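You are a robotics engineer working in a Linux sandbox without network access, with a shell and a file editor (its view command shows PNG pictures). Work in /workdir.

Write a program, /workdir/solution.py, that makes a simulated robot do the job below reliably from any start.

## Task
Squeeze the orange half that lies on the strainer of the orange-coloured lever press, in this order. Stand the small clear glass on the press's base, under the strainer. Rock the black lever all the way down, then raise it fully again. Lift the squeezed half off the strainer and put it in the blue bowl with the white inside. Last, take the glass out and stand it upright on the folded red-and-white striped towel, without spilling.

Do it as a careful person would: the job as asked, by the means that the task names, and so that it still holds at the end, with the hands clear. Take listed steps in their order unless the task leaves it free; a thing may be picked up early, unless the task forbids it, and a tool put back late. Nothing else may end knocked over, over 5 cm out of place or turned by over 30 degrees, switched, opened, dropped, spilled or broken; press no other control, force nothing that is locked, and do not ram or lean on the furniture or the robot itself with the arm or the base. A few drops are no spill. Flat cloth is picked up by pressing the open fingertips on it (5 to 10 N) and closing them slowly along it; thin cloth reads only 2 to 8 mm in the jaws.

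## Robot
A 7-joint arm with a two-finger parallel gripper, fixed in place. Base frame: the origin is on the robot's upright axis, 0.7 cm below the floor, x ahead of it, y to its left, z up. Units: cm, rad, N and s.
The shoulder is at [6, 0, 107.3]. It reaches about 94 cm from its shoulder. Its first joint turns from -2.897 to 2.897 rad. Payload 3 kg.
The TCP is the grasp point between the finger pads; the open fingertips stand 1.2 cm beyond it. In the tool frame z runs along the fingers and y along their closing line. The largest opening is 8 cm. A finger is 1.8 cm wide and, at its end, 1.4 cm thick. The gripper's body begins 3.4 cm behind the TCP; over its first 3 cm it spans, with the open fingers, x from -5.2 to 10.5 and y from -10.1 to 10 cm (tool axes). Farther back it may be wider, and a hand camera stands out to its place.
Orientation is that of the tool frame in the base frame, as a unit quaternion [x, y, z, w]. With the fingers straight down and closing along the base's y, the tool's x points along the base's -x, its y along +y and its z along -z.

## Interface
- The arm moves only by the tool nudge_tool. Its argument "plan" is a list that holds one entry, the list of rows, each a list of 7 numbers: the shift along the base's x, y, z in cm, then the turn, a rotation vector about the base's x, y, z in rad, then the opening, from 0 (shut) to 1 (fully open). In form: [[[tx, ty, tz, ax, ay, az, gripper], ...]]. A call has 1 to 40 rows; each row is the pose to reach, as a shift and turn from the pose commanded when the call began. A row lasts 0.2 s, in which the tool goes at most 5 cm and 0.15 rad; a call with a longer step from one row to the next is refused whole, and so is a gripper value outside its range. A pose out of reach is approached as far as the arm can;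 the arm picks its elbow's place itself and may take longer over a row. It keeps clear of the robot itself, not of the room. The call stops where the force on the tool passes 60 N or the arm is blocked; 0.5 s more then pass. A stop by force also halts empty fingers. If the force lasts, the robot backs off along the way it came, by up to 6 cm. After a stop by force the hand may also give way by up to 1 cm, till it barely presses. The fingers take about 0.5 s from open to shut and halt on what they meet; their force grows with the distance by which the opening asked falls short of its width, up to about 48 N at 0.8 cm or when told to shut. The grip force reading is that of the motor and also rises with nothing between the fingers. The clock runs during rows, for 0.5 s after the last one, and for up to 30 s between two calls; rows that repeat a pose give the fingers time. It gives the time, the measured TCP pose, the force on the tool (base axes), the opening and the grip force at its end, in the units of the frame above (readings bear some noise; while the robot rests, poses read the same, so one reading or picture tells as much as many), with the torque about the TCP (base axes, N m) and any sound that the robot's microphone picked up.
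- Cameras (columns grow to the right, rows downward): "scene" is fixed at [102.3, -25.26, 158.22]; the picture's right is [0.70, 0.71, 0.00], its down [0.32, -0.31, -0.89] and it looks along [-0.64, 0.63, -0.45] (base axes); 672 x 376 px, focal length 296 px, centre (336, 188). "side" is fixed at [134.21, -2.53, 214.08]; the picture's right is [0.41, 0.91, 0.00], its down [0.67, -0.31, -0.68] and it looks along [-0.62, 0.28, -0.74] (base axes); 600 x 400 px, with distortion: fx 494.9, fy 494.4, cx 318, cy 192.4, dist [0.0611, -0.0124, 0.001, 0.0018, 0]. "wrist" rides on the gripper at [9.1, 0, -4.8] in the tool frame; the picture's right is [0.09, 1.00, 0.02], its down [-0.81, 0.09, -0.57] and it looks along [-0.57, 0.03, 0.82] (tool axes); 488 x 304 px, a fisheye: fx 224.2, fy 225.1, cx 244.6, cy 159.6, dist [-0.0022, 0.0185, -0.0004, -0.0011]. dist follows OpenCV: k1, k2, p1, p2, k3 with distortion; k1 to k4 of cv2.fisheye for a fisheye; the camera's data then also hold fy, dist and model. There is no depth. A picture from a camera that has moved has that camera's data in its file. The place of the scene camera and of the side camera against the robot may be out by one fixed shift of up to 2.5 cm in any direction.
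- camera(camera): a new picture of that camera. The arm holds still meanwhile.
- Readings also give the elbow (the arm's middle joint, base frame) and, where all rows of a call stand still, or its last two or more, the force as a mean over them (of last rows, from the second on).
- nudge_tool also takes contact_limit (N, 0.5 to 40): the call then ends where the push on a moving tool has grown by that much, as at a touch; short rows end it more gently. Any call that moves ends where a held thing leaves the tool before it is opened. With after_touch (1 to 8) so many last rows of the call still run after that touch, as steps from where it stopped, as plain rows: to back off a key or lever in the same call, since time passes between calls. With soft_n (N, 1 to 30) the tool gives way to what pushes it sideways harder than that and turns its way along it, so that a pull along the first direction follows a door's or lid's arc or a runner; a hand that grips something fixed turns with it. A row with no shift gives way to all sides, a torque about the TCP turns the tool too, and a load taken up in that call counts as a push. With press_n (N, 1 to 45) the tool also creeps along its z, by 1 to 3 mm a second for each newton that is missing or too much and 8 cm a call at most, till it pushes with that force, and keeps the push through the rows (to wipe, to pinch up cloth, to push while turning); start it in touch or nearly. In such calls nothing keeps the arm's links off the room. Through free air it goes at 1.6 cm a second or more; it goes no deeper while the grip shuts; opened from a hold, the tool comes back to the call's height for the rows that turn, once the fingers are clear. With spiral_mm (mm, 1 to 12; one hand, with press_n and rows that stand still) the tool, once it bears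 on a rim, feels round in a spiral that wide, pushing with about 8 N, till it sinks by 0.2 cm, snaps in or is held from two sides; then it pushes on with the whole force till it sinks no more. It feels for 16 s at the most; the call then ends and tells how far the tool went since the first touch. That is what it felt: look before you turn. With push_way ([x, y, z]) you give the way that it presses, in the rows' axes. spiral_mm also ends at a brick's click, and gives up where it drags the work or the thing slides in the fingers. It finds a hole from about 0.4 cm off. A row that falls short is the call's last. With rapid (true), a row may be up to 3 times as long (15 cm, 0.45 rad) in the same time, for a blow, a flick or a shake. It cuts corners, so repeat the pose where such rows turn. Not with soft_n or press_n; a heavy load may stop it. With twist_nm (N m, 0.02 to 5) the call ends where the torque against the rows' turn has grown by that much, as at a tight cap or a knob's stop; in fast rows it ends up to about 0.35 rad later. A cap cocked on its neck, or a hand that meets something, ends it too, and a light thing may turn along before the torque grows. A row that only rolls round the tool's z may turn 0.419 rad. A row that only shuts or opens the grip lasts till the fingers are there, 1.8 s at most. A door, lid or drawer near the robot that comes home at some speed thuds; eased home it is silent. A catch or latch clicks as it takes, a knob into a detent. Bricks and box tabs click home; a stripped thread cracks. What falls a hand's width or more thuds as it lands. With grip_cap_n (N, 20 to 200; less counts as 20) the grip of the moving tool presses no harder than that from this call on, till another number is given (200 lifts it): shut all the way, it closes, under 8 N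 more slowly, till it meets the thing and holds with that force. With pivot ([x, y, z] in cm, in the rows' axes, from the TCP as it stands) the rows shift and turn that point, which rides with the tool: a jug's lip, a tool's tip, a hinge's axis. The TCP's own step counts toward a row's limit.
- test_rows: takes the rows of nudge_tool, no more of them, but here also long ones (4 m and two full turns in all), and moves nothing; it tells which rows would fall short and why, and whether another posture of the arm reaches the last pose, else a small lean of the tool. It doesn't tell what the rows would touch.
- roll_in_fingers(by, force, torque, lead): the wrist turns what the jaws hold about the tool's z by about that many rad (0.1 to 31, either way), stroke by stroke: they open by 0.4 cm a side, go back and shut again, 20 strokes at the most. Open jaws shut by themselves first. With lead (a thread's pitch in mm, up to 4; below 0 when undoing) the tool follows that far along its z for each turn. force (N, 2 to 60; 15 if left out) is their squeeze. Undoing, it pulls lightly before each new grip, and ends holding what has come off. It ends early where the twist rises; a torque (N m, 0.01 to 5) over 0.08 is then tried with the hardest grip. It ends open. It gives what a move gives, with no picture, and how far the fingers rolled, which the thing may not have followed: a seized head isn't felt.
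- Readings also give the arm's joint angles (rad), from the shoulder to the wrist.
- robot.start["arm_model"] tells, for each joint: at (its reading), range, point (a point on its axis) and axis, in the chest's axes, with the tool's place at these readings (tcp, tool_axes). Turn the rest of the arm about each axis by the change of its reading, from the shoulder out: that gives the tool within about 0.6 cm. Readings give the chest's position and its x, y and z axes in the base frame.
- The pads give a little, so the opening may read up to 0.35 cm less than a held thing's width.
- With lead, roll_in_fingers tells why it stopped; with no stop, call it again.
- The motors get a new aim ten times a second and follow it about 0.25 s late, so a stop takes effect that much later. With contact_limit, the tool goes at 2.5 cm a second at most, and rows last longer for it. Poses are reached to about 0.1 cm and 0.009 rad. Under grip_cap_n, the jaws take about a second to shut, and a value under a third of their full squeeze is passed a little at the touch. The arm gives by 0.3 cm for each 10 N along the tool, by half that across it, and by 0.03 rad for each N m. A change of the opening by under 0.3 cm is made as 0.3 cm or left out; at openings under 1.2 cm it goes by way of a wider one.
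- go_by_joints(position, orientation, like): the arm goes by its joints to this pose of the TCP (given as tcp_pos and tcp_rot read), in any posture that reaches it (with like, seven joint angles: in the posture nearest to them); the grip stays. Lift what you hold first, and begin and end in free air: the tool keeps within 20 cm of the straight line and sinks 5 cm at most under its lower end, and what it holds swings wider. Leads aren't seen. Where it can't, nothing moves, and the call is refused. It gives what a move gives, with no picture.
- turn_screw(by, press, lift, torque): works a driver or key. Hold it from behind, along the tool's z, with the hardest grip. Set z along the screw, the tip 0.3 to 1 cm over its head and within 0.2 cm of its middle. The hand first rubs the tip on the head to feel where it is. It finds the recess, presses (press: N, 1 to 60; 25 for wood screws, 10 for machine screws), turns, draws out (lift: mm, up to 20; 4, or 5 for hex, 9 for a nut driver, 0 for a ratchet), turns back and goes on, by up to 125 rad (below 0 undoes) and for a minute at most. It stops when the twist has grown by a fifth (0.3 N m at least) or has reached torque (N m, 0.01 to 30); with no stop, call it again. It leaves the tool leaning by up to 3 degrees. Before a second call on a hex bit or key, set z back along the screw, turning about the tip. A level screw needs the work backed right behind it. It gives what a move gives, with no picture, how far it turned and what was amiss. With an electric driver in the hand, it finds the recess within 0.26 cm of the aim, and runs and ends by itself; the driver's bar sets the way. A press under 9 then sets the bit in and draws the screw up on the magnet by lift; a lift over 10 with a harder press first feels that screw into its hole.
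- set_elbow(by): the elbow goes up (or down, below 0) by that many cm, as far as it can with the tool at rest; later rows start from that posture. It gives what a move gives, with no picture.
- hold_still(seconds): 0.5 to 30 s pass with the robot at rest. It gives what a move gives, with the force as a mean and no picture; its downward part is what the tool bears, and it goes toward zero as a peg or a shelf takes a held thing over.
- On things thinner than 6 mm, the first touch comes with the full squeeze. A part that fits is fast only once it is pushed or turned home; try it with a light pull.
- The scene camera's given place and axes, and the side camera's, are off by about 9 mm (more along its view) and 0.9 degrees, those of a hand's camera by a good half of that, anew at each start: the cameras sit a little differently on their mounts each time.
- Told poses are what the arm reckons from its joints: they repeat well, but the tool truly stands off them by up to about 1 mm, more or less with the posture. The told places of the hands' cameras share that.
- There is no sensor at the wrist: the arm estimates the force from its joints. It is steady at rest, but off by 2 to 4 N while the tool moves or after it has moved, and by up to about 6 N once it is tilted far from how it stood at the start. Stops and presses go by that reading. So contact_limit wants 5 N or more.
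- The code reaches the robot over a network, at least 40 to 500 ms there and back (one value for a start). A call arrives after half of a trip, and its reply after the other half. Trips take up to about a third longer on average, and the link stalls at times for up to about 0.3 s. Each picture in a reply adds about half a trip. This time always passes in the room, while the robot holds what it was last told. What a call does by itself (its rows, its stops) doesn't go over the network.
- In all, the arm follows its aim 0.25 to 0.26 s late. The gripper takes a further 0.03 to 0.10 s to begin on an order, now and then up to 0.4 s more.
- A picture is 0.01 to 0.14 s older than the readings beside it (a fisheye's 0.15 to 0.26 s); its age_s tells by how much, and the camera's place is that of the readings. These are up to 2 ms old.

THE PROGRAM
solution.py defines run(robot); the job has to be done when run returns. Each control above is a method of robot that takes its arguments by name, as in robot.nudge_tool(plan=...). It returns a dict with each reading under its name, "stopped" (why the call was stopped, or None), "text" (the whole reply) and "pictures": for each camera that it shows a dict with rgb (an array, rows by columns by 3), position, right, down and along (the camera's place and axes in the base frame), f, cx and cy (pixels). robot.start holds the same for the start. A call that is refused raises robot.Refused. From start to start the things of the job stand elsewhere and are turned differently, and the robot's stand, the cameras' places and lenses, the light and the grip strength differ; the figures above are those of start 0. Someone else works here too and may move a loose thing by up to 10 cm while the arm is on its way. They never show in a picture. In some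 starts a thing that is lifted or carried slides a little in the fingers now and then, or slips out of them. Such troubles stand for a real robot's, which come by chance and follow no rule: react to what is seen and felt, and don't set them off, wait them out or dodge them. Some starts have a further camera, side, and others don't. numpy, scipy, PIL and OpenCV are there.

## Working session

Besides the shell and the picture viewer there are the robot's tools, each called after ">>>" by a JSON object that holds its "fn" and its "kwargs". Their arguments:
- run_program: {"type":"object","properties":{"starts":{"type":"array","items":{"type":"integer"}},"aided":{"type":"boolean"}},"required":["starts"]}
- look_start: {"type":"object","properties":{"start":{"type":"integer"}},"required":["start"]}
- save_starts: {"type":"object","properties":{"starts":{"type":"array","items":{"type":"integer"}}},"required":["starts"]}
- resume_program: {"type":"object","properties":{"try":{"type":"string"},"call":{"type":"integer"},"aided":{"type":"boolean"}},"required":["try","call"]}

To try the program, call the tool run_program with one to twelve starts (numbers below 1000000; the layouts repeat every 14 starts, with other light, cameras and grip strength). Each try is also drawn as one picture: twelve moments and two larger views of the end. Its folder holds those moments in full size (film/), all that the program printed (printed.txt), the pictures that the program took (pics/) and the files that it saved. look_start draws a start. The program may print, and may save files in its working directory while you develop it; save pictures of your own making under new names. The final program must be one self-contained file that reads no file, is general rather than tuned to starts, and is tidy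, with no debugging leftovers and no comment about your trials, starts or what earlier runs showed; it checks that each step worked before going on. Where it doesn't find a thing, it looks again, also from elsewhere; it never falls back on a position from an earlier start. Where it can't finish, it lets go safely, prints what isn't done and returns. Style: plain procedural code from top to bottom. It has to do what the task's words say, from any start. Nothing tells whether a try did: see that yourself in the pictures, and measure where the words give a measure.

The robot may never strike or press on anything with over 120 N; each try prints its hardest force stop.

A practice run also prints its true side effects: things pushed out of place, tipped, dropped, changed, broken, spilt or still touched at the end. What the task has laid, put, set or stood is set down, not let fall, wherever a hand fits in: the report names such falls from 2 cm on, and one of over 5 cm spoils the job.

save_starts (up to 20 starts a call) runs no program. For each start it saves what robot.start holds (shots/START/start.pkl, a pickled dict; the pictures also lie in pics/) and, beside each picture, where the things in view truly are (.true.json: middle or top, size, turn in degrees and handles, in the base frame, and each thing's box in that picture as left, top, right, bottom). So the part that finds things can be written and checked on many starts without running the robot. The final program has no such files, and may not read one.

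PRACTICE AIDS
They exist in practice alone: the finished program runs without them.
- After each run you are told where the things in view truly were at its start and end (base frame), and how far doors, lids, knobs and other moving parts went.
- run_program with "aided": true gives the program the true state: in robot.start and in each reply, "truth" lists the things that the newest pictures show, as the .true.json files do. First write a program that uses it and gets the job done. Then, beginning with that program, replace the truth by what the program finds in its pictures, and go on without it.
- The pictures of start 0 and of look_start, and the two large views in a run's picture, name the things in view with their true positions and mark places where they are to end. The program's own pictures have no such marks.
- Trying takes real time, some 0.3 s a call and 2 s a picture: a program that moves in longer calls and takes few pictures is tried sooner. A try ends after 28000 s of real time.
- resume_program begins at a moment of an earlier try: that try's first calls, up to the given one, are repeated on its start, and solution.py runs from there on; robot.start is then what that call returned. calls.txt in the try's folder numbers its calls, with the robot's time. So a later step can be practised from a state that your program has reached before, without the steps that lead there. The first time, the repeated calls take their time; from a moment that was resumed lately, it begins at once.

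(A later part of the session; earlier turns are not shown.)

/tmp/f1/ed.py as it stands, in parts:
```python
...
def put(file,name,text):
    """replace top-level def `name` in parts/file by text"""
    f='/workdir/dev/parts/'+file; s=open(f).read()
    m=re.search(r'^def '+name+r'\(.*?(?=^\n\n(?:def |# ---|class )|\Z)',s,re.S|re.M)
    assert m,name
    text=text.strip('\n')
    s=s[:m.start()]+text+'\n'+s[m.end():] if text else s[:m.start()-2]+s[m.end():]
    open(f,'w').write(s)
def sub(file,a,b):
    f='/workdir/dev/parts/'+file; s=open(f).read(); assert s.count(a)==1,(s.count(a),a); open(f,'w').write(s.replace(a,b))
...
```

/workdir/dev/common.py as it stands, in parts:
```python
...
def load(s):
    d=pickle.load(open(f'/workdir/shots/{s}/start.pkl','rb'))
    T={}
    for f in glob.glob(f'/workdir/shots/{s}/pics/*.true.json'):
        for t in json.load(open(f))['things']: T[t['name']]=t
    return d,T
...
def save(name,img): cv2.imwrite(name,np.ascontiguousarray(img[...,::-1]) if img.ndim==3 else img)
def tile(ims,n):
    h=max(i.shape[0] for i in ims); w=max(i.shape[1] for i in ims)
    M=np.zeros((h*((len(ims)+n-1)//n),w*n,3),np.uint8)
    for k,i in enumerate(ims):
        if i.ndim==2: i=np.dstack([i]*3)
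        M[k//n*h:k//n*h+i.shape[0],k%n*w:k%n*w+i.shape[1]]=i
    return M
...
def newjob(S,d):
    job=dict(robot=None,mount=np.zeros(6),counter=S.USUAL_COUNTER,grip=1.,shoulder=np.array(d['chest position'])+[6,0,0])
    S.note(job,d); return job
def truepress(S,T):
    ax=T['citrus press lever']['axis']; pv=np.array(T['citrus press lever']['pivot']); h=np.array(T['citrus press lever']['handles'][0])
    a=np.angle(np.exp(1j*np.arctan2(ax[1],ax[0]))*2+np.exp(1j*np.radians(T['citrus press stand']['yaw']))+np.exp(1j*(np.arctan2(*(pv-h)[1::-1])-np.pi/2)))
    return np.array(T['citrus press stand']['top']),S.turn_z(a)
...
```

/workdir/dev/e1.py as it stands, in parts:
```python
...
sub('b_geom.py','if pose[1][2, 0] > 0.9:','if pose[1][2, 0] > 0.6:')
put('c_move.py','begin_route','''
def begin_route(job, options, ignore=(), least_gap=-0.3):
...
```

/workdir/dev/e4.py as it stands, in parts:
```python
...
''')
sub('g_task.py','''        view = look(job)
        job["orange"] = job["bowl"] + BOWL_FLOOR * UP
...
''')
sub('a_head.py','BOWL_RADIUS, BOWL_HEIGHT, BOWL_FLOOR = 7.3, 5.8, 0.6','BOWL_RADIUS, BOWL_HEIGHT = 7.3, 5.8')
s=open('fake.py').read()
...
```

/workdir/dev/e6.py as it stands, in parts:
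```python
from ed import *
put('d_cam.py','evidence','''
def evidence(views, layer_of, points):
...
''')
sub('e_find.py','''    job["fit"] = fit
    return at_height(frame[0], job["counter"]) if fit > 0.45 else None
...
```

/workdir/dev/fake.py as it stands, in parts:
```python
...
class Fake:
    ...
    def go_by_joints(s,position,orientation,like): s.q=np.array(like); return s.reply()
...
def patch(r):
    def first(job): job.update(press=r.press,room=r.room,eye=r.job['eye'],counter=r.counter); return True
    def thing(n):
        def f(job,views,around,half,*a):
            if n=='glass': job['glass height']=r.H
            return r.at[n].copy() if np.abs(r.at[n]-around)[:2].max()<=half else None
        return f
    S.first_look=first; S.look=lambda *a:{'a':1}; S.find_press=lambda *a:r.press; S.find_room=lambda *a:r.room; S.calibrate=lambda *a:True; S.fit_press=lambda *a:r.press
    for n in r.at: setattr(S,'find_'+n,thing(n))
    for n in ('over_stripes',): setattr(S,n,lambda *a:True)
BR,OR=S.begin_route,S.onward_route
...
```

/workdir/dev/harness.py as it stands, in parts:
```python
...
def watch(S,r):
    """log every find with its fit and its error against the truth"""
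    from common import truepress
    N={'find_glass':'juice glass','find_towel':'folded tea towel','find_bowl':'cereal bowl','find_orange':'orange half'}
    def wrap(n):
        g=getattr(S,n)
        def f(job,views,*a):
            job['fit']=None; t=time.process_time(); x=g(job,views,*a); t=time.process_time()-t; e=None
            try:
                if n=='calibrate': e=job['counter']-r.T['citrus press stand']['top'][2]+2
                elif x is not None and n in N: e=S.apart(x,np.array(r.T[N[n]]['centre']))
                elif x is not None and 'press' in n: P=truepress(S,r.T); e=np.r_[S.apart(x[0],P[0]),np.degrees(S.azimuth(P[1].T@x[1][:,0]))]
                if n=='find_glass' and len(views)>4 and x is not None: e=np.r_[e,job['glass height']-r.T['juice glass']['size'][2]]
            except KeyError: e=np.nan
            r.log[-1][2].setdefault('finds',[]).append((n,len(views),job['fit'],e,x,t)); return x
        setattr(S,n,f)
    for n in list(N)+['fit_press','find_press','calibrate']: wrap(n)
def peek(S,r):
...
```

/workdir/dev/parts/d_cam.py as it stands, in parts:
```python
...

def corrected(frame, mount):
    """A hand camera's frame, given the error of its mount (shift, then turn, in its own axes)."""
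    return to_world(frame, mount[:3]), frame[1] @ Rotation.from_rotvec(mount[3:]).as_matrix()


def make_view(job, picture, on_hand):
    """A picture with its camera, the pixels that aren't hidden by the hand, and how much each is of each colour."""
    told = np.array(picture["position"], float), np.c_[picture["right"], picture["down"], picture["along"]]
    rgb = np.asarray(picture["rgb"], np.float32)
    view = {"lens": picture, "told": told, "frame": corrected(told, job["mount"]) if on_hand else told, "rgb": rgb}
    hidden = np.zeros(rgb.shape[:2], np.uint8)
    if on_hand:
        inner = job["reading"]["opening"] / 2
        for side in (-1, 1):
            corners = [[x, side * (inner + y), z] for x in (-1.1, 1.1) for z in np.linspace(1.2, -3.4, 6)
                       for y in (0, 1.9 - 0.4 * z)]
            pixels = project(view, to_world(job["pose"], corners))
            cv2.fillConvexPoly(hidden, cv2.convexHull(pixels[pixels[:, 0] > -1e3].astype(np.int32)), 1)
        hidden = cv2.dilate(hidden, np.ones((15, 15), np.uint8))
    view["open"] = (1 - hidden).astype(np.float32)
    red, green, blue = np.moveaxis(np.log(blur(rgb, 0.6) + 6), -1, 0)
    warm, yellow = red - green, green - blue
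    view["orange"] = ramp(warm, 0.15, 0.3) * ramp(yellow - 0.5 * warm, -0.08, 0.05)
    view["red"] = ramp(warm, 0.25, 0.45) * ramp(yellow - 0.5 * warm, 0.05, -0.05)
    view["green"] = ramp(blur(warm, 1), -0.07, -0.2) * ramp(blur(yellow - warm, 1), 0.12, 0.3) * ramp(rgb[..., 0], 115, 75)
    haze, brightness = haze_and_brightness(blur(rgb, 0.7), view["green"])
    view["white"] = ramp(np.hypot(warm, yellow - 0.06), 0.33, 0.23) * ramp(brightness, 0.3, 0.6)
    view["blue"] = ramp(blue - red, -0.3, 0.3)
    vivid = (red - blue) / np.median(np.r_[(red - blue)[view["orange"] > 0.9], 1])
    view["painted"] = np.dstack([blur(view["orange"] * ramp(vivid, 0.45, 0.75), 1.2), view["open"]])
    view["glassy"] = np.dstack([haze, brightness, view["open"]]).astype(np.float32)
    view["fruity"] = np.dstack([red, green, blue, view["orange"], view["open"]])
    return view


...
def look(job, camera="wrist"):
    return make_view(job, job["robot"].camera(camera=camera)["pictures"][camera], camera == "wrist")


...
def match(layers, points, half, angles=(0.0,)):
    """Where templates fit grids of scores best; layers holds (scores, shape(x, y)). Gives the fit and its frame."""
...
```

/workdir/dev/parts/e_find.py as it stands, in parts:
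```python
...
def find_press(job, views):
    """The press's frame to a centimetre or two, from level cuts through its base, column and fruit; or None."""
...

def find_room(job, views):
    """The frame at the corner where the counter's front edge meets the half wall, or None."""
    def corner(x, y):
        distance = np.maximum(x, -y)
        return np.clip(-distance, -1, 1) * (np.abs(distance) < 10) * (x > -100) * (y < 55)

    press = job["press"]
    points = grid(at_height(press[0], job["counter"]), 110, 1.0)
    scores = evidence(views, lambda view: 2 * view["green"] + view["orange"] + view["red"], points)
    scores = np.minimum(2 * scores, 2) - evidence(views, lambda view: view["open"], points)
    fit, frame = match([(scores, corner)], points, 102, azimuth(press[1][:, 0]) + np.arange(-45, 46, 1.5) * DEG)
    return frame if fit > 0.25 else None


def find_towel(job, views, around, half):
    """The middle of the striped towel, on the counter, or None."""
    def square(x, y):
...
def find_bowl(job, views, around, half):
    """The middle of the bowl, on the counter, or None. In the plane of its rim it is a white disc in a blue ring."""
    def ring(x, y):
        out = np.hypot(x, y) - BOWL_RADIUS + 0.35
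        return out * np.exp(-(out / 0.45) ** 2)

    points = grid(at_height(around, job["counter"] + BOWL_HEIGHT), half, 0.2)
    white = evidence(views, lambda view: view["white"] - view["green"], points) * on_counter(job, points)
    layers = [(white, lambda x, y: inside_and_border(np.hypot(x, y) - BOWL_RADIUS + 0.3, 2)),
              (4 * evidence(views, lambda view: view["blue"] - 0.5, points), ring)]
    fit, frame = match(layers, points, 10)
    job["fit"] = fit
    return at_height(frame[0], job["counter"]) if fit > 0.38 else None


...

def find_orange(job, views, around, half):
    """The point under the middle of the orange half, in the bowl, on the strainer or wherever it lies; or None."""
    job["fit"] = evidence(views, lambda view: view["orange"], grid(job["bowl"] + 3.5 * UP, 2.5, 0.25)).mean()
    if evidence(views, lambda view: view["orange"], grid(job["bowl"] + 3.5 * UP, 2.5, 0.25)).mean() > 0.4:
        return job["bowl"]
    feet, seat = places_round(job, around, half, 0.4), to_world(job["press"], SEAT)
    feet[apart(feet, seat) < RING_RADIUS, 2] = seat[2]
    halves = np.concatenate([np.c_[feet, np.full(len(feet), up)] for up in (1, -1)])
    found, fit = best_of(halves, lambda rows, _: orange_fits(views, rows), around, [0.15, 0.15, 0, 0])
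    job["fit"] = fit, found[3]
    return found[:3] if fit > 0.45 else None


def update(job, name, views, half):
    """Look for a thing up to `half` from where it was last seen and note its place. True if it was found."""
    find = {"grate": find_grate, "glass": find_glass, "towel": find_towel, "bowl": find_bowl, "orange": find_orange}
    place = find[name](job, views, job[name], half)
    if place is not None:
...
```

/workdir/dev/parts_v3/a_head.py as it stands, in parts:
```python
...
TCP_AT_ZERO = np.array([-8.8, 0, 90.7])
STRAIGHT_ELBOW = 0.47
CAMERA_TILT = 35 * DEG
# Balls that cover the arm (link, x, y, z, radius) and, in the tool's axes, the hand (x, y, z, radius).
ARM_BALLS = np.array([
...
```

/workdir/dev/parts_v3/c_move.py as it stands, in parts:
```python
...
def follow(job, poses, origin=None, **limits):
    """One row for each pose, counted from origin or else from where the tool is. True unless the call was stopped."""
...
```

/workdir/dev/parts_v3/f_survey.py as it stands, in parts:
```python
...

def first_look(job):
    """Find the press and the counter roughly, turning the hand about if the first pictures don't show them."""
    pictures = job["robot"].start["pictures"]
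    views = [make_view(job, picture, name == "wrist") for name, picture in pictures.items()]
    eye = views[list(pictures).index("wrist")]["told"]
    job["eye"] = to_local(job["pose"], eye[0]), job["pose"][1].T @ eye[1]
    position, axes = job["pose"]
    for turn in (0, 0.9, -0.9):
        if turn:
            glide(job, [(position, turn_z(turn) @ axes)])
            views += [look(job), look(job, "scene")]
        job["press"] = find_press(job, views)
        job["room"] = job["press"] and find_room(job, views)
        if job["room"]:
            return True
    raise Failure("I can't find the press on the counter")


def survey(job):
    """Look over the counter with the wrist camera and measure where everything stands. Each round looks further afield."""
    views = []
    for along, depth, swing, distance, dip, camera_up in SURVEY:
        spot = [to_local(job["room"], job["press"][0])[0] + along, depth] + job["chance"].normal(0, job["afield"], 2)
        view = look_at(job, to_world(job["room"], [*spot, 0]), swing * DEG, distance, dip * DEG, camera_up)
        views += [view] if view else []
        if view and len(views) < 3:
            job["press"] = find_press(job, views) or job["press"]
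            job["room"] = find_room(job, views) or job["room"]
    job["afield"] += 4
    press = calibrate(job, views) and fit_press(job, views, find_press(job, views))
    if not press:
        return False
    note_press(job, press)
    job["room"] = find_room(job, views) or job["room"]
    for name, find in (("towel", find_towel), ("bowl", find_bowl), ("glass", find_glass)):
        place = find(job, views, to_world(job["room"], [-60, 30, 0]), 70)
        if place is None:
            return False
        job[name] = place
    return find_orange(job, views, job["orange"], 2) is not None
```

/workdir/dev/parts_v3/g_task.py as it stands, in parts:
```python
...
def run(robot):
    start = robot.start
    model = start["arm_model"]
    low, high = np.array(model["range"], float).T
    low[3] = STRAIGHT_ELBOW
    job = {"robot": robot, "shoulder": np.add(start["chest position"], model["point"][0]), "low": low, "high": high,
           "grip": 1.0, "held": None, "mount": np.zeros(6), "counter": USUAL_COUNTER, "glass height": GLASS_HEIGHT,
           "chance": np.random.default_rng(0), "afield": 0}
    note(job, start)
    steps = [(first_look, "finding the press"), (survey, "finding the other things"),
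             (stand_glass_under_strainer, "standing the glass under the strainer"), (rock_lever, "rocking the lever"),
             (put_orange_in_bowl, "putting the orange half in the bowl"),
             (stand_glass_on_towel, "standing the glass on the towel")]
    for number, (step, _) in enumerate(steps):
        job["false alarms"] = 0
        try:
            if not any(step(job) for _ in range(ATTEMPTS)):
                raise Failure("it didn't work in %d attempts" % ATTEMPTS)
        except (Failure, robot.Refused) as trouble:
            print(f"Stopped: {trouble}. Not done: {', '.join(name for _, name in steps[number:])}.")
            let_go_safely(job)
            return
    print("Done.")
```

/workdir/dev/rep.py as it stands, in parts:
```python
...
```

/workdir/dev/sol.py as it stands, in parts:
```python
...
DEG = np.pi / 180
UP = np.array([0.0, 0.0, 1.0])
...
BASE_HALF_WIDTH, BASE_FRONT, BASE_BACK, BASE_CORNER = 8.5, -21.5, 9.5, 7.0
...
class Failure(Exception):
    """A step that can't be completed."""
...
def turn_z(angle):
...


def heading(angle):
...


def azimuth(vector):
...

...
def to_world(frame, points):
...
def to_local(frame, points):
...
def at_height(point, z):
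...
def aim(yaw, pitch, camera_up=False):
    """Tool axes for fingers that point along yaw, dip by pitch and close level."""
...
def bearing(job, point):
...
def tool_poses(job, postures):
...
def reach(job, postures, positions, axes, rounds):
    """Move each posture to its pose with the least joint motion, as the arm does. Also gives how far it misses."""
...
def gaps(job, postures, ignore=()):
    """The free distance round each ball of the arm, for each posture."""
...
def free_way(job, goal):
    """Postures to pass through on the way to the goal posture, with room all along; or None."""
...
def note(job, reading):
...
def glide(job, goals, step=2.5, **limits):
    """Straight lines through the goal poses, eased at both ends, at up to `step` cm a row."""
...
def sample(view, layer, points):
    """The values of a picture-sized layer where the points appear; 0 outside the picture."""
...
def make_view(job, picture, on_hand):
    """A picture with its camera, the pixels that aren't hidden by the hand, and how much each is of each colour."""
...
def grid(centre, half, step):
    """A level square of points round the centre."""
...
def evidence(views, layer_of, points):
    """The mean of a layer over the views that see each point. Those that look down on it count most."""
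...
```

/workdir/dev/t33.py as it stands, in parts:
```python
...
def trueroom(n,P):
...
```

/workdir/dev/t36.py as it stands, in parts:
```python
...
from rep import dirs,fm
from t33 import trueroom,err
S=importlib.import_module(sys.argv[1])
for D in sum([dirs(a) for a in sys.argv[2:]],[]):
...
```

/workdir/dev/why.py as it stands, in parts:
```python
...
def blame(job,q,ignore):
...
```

```bash
cd /workdir/dev && export OMP_NUM_THREADS=1 OPENBLAS_NUM_THREADS=1 && cat > t38.py <<'EOF'
from common import *
import sol as S,sys
from t33 import trueroom
ims=[]
for n in map(int,sys.argv[1:]):
    d,T=load(n); job=newjob(S,d); P=truepress(S,T); R=trueroom(n,P)
    V=[S.make_view(job,d['pictures'][k],k=='wrist') for k in('wrist','scene')]
    pts=S.to_world(R,S.grid(np.array([-50,30,0.]),110,1.0))[::-1]
    for v in V: ims.append(cv2.resize(v['rgb'].astype(np.uint8),(360,221)))
    a=(255*np.dstack([S.evidence(V,lambda v:v[k],pts) for k in('orange','green','open')])).astype(np.uint8); a[...,2]//=2
    ims.append(a); ims.append(S.sample(V[1],V[1]['rgb'],pts).astype(np.uint8))
save('z.png',tile(ims,4))
EOF
python3 t38.py 26 28 32
```

```text
(no output)
```

View /workdir/dev/z.png

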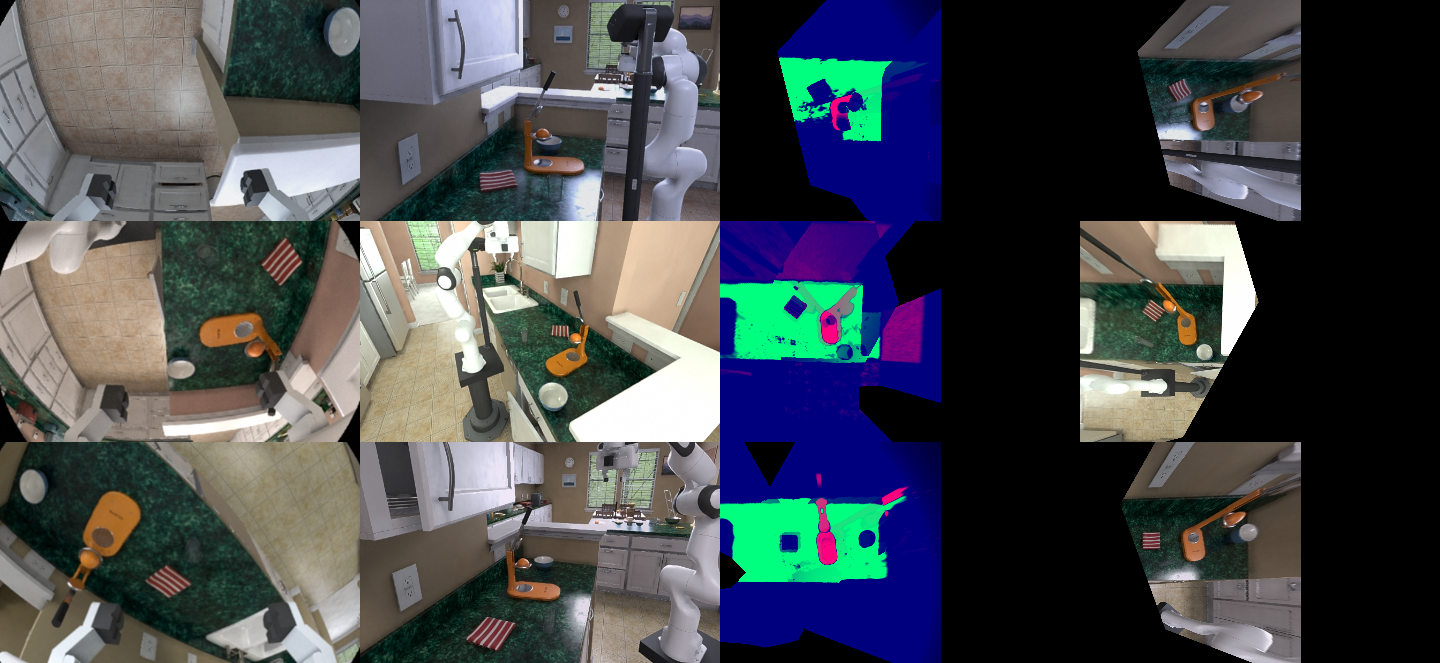

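```bash
cd /workdir/dev && export OMP_NUM_THREADS=1 OPENBLAS_NUM_THREADS=1 && cat > e7.py <<'EOF'
from ed import *
sub('e_find.py','if fit > 0.38 else None','if fit > 0.42 else None')
put('e_find.py','find_room','''
def find_room(job, views):
    """The frame at the corner where the counter's front edge meets the half wall, or None."""
    def corner(x, y):
        distance = np.maximum(x, -y)
        return np.clip(-distance, -1, 1) * (np.abs(distance) < 10) * (x > -100) * (y < 55)

    press = job["press"]
    points = grid(at_height(press[0], job["counter"]), 110, 1.0)
    scores = np.minimum(4 * evidence(views, lambda view: view["green"], points), 2)
    scores -= evidence(views, lambda view: view["open"], points)
    fit, frame = match([(scores, corner)], points, 102, azimuth(press[1][:, 0]) + np.arange(-45, 46, 1.5) * DEG)
    (along, depth, _), (_, own_depth, _) = to_local(frame, np.array([press[0], job["shoulder"]]))
    job["fit"] = fit
    return frame if fit > 0.35 and along < -BASE_HALF_WIDTH and own_depth < 0 < depth < 55 else None
''')
put('f_survey.py','first_look','''
def first_look(job):
    """Find the press and the counter roughly. Till then the hand stays high and close to the robot, and only turns about."""
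    views = {name: make_view(job, picture, name == "wrist") for name, picture in job["robot"].start["pictures"].items()}
    press = find_press(job, list(views.values()))
    toward, views = bearing(job, (press or job["pose"])[0]), [views["wrist"]]
    for swing in np.array([0, -25, 30, -60, 65]) * DEG:
        glide(job, [(job["shoulder"] + 30 * heading(toward) + 41 * UP, aim(toward + swing, 90 * DEG))], 3.5)
        views.append(look(job))
        job["press"] = swing and find_press(job, views)
        job["room"] = job["press"] and find_room(job, views)
        if job["room"]:
            return True
    raise Failure("I can't find the press on the counter")
''')
sub('f_survey.py','''        if view and len(views) < 3:
            job["press"] = find_press(job, views) or job["press"]
            job["room"] = find_room(job, views) or job["room"]
''','')
sub('f_survey.py','''    return find_orange(job, views, job["orange"], 2) is not None''','''    return shows_orange(views, job["orange"] + 2 * UP, 1)''')
sub('e_find.py','''def find_orange(job''','''def shows_orange(views, point, half):
    return evidence(views, lambda view: view["orange"], grid(point, half, 0.25)).mean() > 0.4


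def find_orange(job''')
sub('e_find.py','''    if evidence(views, lambda view: view["orange"], grid(job["bowl"] + 3.5 * UP, 2.5, 0.25)).mean() > 0.4:''','''    if shows_orange(views, job["bowl"] + 3.5 * UP, 2.5):''')
sub('g_task.py','''    note(job, start)
''','''    note(job, start)
    position, axes = camera_frame(start["pictures"]["wrist"])
    job["eye"] = to_local(job["pose"], position), job["pose"][1].T @ axes
''')
sub('d_cam.py','''def corrected(''','''def camera_frame(picture):
    return np.array(picture["position"], float), np.c_[picture["right"], picture["down"], picture["along"]]


def corrected(''')
sub('d_cam.py','''    told = np.array(picture["position"], float), np.c_[picture["right"], picture["down"], picture["along"]]
    rgb = np.asarray(picture["rgb"], np.float32)
''','''    told, rgb = camera_frame(picture), np.asarray(picture["rgb"], np.float32)
''')
EOF
python3 e7.py && ./build.sh && python3 - <<'EOF'
s=open('harness.py').read()
s=s.replace("""                if n=='find_glass' and len""","""                elif x is not None and n=='find_room':
                    from t33 import trueroom,err
                    P=truepress(S,r.T); e=np.r_[S.to_local(x,P[0])[:2],np.degrees(S.azimuth(x[1][:,1]))]
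                if n=='find_glass' and len""").replace("['fit_press','find_press','calibrate']","['fit_press','find_press','calibrate','find_room']").replace("""                    from t33 import trueroom,err
                    P=truepress(S,r.T); e=np.r_[S.to_local(x,P[0])[:2]""","""                    e=np.r_[S.to_local(x,job['shoulder'])[:2]""")
open('harness.py','w').write(s)
EOF
cat > t39.py <<'EOF'
from fake import *
for n in range(56):
    r=Fake(n,'none'); job=r.job; job.update(press=r.press,room=r.room); t=S.bearing(job,r.press[0]); q=job['posture'][None]; p0,R0=job['pose']; g0=S.gaps(job,q).min(); g=99; sl=9; mm=0
    for sw in (0,-25,30,-60,65):
        p1,R1=job['shoulder']+30*S.heading(t)+41*S.UP,S.aim(t+sw*S.DEG,np.pi/2); tw=Rotation.from_matrix(R1@R0.T).as_rotvec()
        for a in np.linspace(0,1,20):
            q,m=S.reach(job,q,(p0+a*(p1-p0))[None],(Rotation.from_rotvec(a*tw).as_matrix()@R0)[None],3); x=S.gaps(job,q).min()
            if x<g: g=x; b=blame(job,q[0],())
            sl=min(sl,np.minimum(q-job['low'],job['high']-q).min()); mm=max(mm,m[0])
        p0,R0=p1,R1
    if g<6 or sl<.3 or mm>.005: print(n,round(g0,1),round(g,1),b,round(sl,2),round(mm,4),q[0])
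EOF
python3 t39.py
```

```text
3 9.2 5.1 (5.1, 'mast head', 3) 0.86 0.0 [ 0.48 -0.41  0.09  1.34  0.04  2.21 -1.19]
6 4.9 4.9 (4.9, 'door ajar', 19) 0.84 0.0 [ 0.93 -0.42 -0.23  1.34 -0.12  2.21 -0.99]
8 5.4 4.7 (4.7, 'mast head', 6) 0.84 0.0 [ 1.68 -0.43 -0.26  1.34 -0.14  2.22 -0.97]
12 -1.4 -1.5 (-1.5, 'door ajar', 24) 0.0 2.5763 [ 0.85  1.27  2.86  1.6  -1.54  2.96 -3.65]
13 3.8 3.8 (3.8, 'mast head', 5) 0.86 0.0 [ 1.12 -0.45 -0.33  1.33 -0.18  2.23 -0.91]
14 -5.1 -5.1 (-5.1, 'door ajar', 24) 0.68 0.0 [ 1.74 -0.49 -0.43  1.33 -0.25  2.25 -0.82]
22 5.5 2.1 (2.1, 'mast head', 5) 0.87 0.0 [ 1.15 -0.4   0.02  1.34  0.01  2.21 -1.15]
26 10.4 -0.8 (-0.8, 'mast head', 5) 0.85 0.0 [ 0.81 -0.42  0.21  1.34  0.11  2.21 -1.27]
28 -0.7 -0.7 (-0.7, 'door ajar', 24) 0.76 0.0 [ 1.65 -0.47 -0.39  1.33 -0.22  2.24 -0.86]
31 -3.4 -3.4 (-3.4, 'mast head', 6) 0.63 0.0 [ 1.63 -0.52 -0.48  1.32 -0.3   2.26 -0.76]
34 4.0 4.1 (4.1, 'mast head', 6) 0.86 0.0 [ 1.22 -0.46 -0.37  1.33 -0.21  2.23 -0.88]
36 5.4 3.0 (3.0, 'mast head', 5) 0.87 0.0 [ 1.27 -0.4  -0.04  1.34 -0.02  2.21 -1.11]
39 3.9 4.0 (4.0, 'mast head', 6) 0.85 0.0 [ 1.16 -0.51 -0.47  1.32 -0.29  2.26 -0.77]
40 -0.9 -0.9 (-0.9, 'door ajar', 24) 0.0 2.5763 [ 0.85  1.27  2.86  1.6  -1.54  2.96 -3.65]
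42 8.2 3.8 (3.8, 'mast head', 3) 0.86 0.0 [ 0.64 -0.41  0.14  1.34  0.07  2.21 -1.22]
45 -1.1 -1.1 (-1.1, 'mast head', 6) 0.65 0.0 [ 1.5  -0.49 -0.43  1.33 -0.25  2.25 -0.82]
50 5.8 3.3 (3.3, 'mast head', 5) 0.87 0.0 [ 1.32 -0.41 -0.07  1.34 -0.03  2.21 -1.09]
54 -3.2 -3.2 (-3.2, 'mast head', 6) 0.34 0.0 [ 2.39 -0.57 -0.53  1.31 -0.37  2.3  -0.67]
```

```bash
cd /workdir/dev && export OMP_NUM_THREADS=1 OPENBLAS_NUM_THREADS=1 && cat > e8.py <<'EOF'
from ed import *
put('c_move.py','travel','''
def turn_joints(job, posture):
    """Go evenly to this posture. True if it got there."""
    robot = job["robot"]
    count = int(np.abs(posture - job["posture"]).max() / 0.9 + 0.95)
    stops = np.linspace(job["posture"], posture, count + 1)[1:]
    for like, position, axes in zip(stops, *tool_poses(job, stops)):
        try:
            note(job, robot.go_by_joints(position=position.tolist(), like=like.tolist(),
                                         orientation=Rotation.from_matrix(axes).as_quat().tolist()))
        except robot.Refused:
            follow(job, list(zip(*tool_poses(job, np.linspace(job["posture"], like, 36)))))
        if job["reading"]["stopped"]:
            return False
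    return True


def travel(job, posture):
    """Take the empty hand through free air to another posture. True if it got there."""
    way = free_way(job, posture)
    return way is not None and all(turn_joints(job, goal) for goal in way)
''')
sub('f_survey.py','''        glide(job, [(job["shoulder"] + 30 * heading(toward) + 41 * UP, aim(toward + swing, 90 * DEG))], 3.5)
''','''        turn_joints(job, LOOKOUT + [toward, 0, 0, 0, 0, 0, swing])
''')
sub('a_head.py','''STRAIGHT_ELBOW = 0.47
''','''STRAIGHT_ELBOW = 0.47
LOOKOUT = np.array([0, -0.35, 0, 1.3, 0, 2.19, 0])
''')
EOF
python3 e8.py && ./build.sh && cat > t39.py <<'EOF'
from fake import *
for n in range(56):
    r=Fake(n,'none'); job=r.job; job.update(press=r.press,room=r.room); t=S.bearing(job,r.press[0]); q=job['posture']; g0=S.gaps(job,q[None]).min(); Q=[]
    for sw in (0,-25,30,-60,65):
        q1=S.LOOKOUT+[t,0,0,0,0,0,sw*S.DEG]; Q+=list(np.linspace(q,q1,20)); q=q1
    Q=np.array(Q); g=S.gaps(job,Q).min(1)
    if g.min()<min(6,g0-.5) or g[20:].min()<5: print(n,round(g0,1),g.min().round(1),g[20:].min().round(1),blame(job,Q[g.argmin()],()))
print(S.tool_poses(job,S.LOOKOUT[None]))
EOF
python3 t39.py; sed -i "s/def first(job): job.update(press=r.press,room=r.room,eye=r.job\['eye'\],/def first(job): job.update(press=r.press,room=r.room,/" fake.py; (python3 fake.py base,towel 0 28 > o1.txt 2>&1 & python3 fake.py bowl,orange 0 28 > o2.txt 2>&1; wait); cut -c1-220 o1.txt o2.txt
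```

```text
12 -1.4 -11.9 5.1 (-11.9, 'door ajar', 9)
26 10.4 5.0 5.0 (5.0, 'mast head', 6)
40 -0.9 -12.3 5.0 (-12.3, 'door ajar', 9)
50 5.8 5.3 5.3 (5.3, 'mast head', 6)
(array([[ 38.18,   0.  , 148.18]]), array([[[-1.,  0.,  0.],
        [ 0.,  1.,  0.],
        [-0.,  0., -1.]]]))
Traceback (most recent call last):
  File "/workdir/dev/fake.py", line 86, in <module>
    for m in sys.argv[1].split(','): print(m,sum(dry(n,m,b-a==1) for n in range(a,b)),'of',b-a,flush=True)
                                             ~~~^^^^^^^^^^^^^^^^^^^^^^^^^^^^^^^^^^^^^
  File "/workdir/dev/fake.py", line 86, in <genexpr>
    for m in sys.argv[1].split(','): print(m,sum(dry(n,m,b-a==1) for n in range(a,b)),'of',b-a,flush=True)
                                                 ~~~^^^^^^^^^^^^
  File "/workdir/dev/fake.py", line 79, in dry
    with contextlib.redirect_stdout(out): S.run(r)
                                          ~~~~~^^^
  File "/workdir/dev/sol.py", line 1244, in run
    if not any(step(job) for _ in range(ATTEMPTS)):
           ~~~^^^^^^^^^^^^^^^^^^^^^^^^^^^^^^^^^^^^
  File "/workdir/dev/sol.py", line 1244, in <genexpr>
    if not any(step(job) for _ in range(ATTEMPTS)):
               ~~~~^^^^^
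  File "/workdir/dev/sol.py", line 930, in survey
    return shows_orange(views, job["orange"] + 2 * UP, 1)
  File "/workdir/dev/sol.py", line 832, in shows_orange
    return evidence(views, lambda view: view["orange"], grid(point, half, 0.25)).mean() > 0.4
           ~~~~~~~~^^^^^^^^^^^^^^^^^^^^^^^^^^^^^^^^^^^^^^^^^^^^^^^^^^^^^^^^^^^^^
  File "/workdir/dev/sol.py", line 522, in evidence
    weight = unit(view["frame"][0] - points)[..., 2:] ** 4
                  ~~~~^^^^^^^^^
KeyError: 'frame'
Traceback (most recent call last):
  File "/workdir/dev/fake.py", line 86, in <module>
    for m in sys.argv[1].split(','): print(m,sum(dry(n,m,b-a==1) for n in range(a,b)),'of',b-a,flush=True)
                                             ~~~^^^^^^^^^^^^^^^^^^^^^^^^^^^^^^^^^^^^^
  File "/workdir/dev/fake.py", line 86, in <genexpr>
    for m in sys.argv[1].split(','): print(m,sum(dry(n,m,b-a==1) for n in range(a,b)),'of',b-a,flush=True)
                                                 ~~~^^^^^^^^^^^^
  File "/workdir/dev/fake.py", line 79, in dry
    with contextlib.redirect_stdout(out): S.run(r)
                                          ~~~~~^^^
  File "/workdir/dev/sol.py", line 1244, in run
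    if not any(step(job) for _ in range(ATTEMPTS)):
           ~~~^^^^^^^^^^^^^^^^^^^^^^^^^^^^^^^^^^^^
  File "/workdir/dev/sol.py", line 1244, in <genexpr>
    if not any(step(job) for _ in range(ATTEMPTS)):
               ~~~~^^^^^
  File "/workdir/dev/sol.py", line 930, in survey
    return shows_orange(views, job["orange"] + 2 * UP, 1)
  File "/workdir/dev/sol.py", line 832, in shows_orange
    return evidence(views, lambda view: view["orange"], grid(point, half, 0.25)).mean() > 0.4
           ~~~~~~~~^^^^^^^^^^^^^^^^^^^^^^^^^^^^^^^^^^^^^^^^^^^^^^^^^^^^^^^^^^^^^
  File "/workdir/dev/sol.py", line 522, in evidence
    weight = unit(view["frame"][0] - points)[..., 2:] ** 4
                  ~~~~^^^^^^^^^
KeyError: 'frame'
```

```bash
cd /workdir/dev && export OMP_NUM_THREADS=1 OPENBLAS_NUM_THREADS=1 && sed -i "s/for n in ('over_stripes',)/for n in ('over_stripes','shows_orange')/" fake.py && (python3 fake.py base,towel 0 28 > o1.txt 2>&1 & python3 fake.py bowl,orange 0 28 > o2.txt 2>&1 &) ; python3 - <<'EOF'
from common import *
Q=np.array([load(n)[0]['joint angles'] for n in list(range(56))+[61,75,89,103]])
print(np.median(Q,0)); 
for n in range(60):
    if np.abs(Q[n]-np.median(Q,0))[1:6].max()>.45 or n%14==12: print(n,Q[n])
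save('z.png',tile([cv2.resize(load(n)[0]['pictures'][k]['rgb'],(600,360)) for n in (12,40) for k in ('scene','side')],2))
EOF
```

```text
[ 0.   -0.37 -0.02  1.4  -0.01  2.13 -0.19]
12 [ 1.05  0.9   2.45  1.03 -1.14  2.56 -3.64]
26 [ 0.15 -0.1   0.03  1.58  0.    1.66  0.18]
32 [ 0.1  -0.29 -0.6   1.16 -0.2   2.21 -0.61]
40 [ 1.09  0.95  2.52  1.03 -1.24  2.62 -3.64]
51 [-0.03 -0.37 -0.48  1.36 -0.2   2.1  -0.57]
54 [ 1.81 -0.38 -0.07  1.43 -0.03  2.09  1.74]
```

View /workdir/dev/z.png

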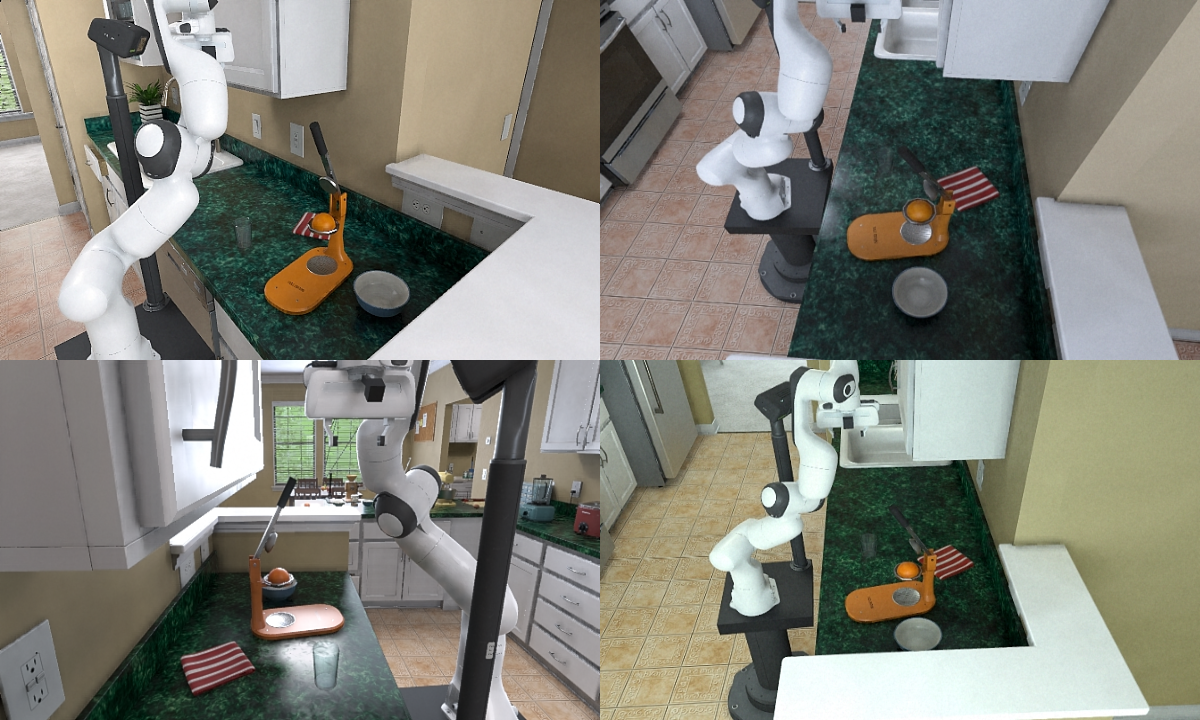

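```bash
cd /workdir/dev && export OMP_NUM_THREADS=1 OPENBLAS_NUM_THREADS=1 && cat > e9.py <<'EOF'
from ed import *
sub('a_head.py','''LOOKOUT = np.array([0, -0.35, 0, 1.3, 0, 2.19, 0])
''','')
put('f_survey.py','first_look','''
def first_look(job):
    """Find the press and the counter roughly. Till then the hand stays high and close to the robot, and only turns about."""
    views = {name: make_view(job, picture, name == "wrist") for name, picture in job["robot"].start["pictures"].items()}
    position, axes = job["pose"]
    toward = bearing(job, (find_press(job, views.values()) or job["pose"])[0])
    glide(job, [(job["shoulder"] + 32 * heading(toward) + 41 * UP, turn_z(toward - bearing(job, position)) @ axes)], 3.5)
    views = [views["wrist"]]
    for yaw in toward + np.array([-15, 20, -55, 60, -100, 100]) * DEG:
        roll = job["posture"][6] + azimuth(-job["pose"][1][:, 0]) - yaw
        turn_joints(job, np.r_[job["posture"][:6], azimuth(heading(roll))])
        views.append(look(job))
        job["press"] = len(views) > 2 and find_press(job, views)
        job["room"] = job["press"] and find_room(job, views)
        if job["room"]:
            return True
    raise Failure("I can't find the press on the counter")
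''')
EOF
python3 e9.py && ./build.sh && cat > t39.py <<'EOF'
from fake import *
for n in range(56):
    r=Fake(n,'none'); job=r.job; job.update(press=r.press,room=r.room); t=S.bearing(job,r.press[0]); q=job['posture'][None]; p0,R0=job['pose']; g0=S.gaps(job,q).min(); Q=[]; mm=0
    p1=job['shoulder']+32*S.heading(t)+41*S.UP
    for a in np.linspace(0,1,20):
        q,m=S.reach(job,q,(p0+a*(p1-p0))[None],(S.turn_z(a*(t-S.bearing(job,p0)))@R0)[None],3); Q.append(q[0]); mm=max(mm,m[0])
    q=q[0]
    for sw in (-15,20,-55,60):
        R=S.tool_poses(job,q[None])[1][0]; q1=np.r_[q[:6],S.azimuth(S.heading(q[6]+S.azimuth(-R[:,0])-t-sw*S.DEG))]; Q+=list(np.linspace(q,q1,20)); q=q1
    Q=np.array(Q); g=S.gaps(job,Q).min(1); R=S.tool_poses(job,q[None])[1][0]
    if g.min()<min(6,g0-.5) or g[20:].min()<3 or mm>.003 or n%14==12: print(n,round(g0,1),g.min().round(1),g[20:].min().round(1),blame(job,Q[g.argmin()],()),round(mm,3),q,round(np.degrees(S.azimuth(-R[:,0])-t)))
EOF
python3 t39.py; sleep 200; cut -c1-220 o1.txt o2.txt
```

```text
12 -1.4 -1.5 5.0 (-1.5, 'door ajar', 24) 0.0 [ 0.47  0.98  2.8   1.11 -1.09  2.82  0.09] 60
22 5.5 2.7 2.7 (2.7, 'mast head', 5) 0.0 [ 0.65 -0.38  0.31  1.29  0.14  2.21 -1.21] 60
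26 10.4 1.5 1.5 (1.5, 'mast head', 5) 0.0 [ 0.5  -0.4   0.4   1.29  0.19  2.22 -1.27] 60
36 5.4 3.3 3.3 (3.3, 'mast head', 5) 0.0 [ 0.76 -0.37  0.25  1.29  0.11  2.2  -1.17] 60
40 -0.9 -0.9 4.9 (-0.9, 'door ajar', 24) 0.0 [ 0.56  1.    2.85  1.09 -1.16  2.88  0.14] 60
50 5.8 3.6 3.6 (3.6, 'mast head', 5) 0.0 [ 0.82 -0.36  0.22  1.29  0.1   2.2  -1.16] 60
54 -3.2 -3.2 6.7 (-3.2, 'mast head', 6) 0.0 [ 1.65 -0.37 -0.26  1.29 -0.11  2.21 -0.92] 60
bowl 4 L 4 Stopped: I find no way to carry the orange on 1 [42. -4.] 78 cpu 6
```

```bash
cd /workdir/dev && cat t28.py; python3 t28.py 17 2>&1 | cut -c1-260 | head -30
```

```text
from common import *
import sys
from scipy.spatial.transform import Rotation as Rot
from rep import dirs
for a in sys.argv[1:]:
  for D in dirs(a):
    L=runlog(D); o=[]; sz=None
    for i,(n,k,d) in enumerate(L[1:],1):
        st=' '.join(d['stack'])
        if 'tcp_pos' in d: p=np.array(d['tcp_pos']); R=Rot.from_quat(d['tcp_rot']).as_matrix(); op=d['opening']
        if 'put_orange' in st and n!='camera' and 'plan' in k and k['plan'][0][0][6]==0: o.append(f"{d['opening']}/{d['grasp_force']:.0f}")
        if 'put_orange' in st and n=='camera' and 4<op<7.5:
            for t in d.get('truth',[]):
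                if t['name']=='orange half': o.append(str(((t['centre']-p)@R).round(1))+f"t{t['tilt']}"); sz=t['size']
    print(D[-11:],sz,*o)
017_start14 [7.2, 7.2, 3.5] 6.21/28 6.21/29 6.21/28 6.21/28 6.57/28 6.57/28 6.57/28 6.57/28 6.57/27 [-0.8  0.1 -0.1]t19 6.57/27
017_start15 [7.2, 7.2, 3.5] 6.29/24 6.29/24 6.29/23 6.29/24 6.63/24 6.63/24 6.63/24 6.63/24 6.63/25 [-1.   0.  -0.1]t19 6.63/24
017_start16 None
017_start19 [7.2, 7.2, 3.5] 6.3/22 6.3/21 6.3/22 6.3/22 6.66/22 6.66/22 6.66/21 6.66/21 6.66/21 [-0.9  0.1 -0.1]t19 6.66/22
017_start20 None
017_start21 None
017_start22 [7.2, 7.2, 3.5] 6.28/27 6.28/28 6.28/27 6.28/28 6.64/26 6.64/26 6.56/26 6.56/26 6.56/26 [-1.   0.1  0.1]t19 6.56/26
017_start23 [7.2, 7.2, 3.5] 6.22/27 6.22/27 6.22/26 6.22/27 6.43/27 6.43/28 6.43/28 6.43/28 6.43/28 [-0.8  0.1 -0.2]t27 6.43/27
017_start24 [7.2, 7.2, 3.5] 6.2/27 6.2/27 6.2/28 6.2/27 6.55/29 6.55/29 6.55/29 6.55/29 6.55/29 [-0.9  0.1 -0.1]t19 6.55/29
017_start25 [7.2, 7.2, 3.5] 6.25/26 6.25/26 6.25/26 6.25/26 6.47/26 6.47/26 6.47/25 6.47/26 6.47/26 [-0.9  0.  -0.1]t19 6.47/26
017_start27 [7.2, 7.2, 3.5] 6.14/27 6.14/28 6.14/27 6.14/27 6.63/26 6.63/26 6.63/26 6.63/26 6.63/26 [-0.6 -0.  -0.2]t19 6.63/26
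017_start32 [7.2, 7.2, 3.5] 6.19/27 6.19/28 6.19/27 6.19/28 6.55/26 6.55/26 6.55/26 6.55/26 6.55/26 [-0.9 -0.1 -0.1]t11 6.55/26
```

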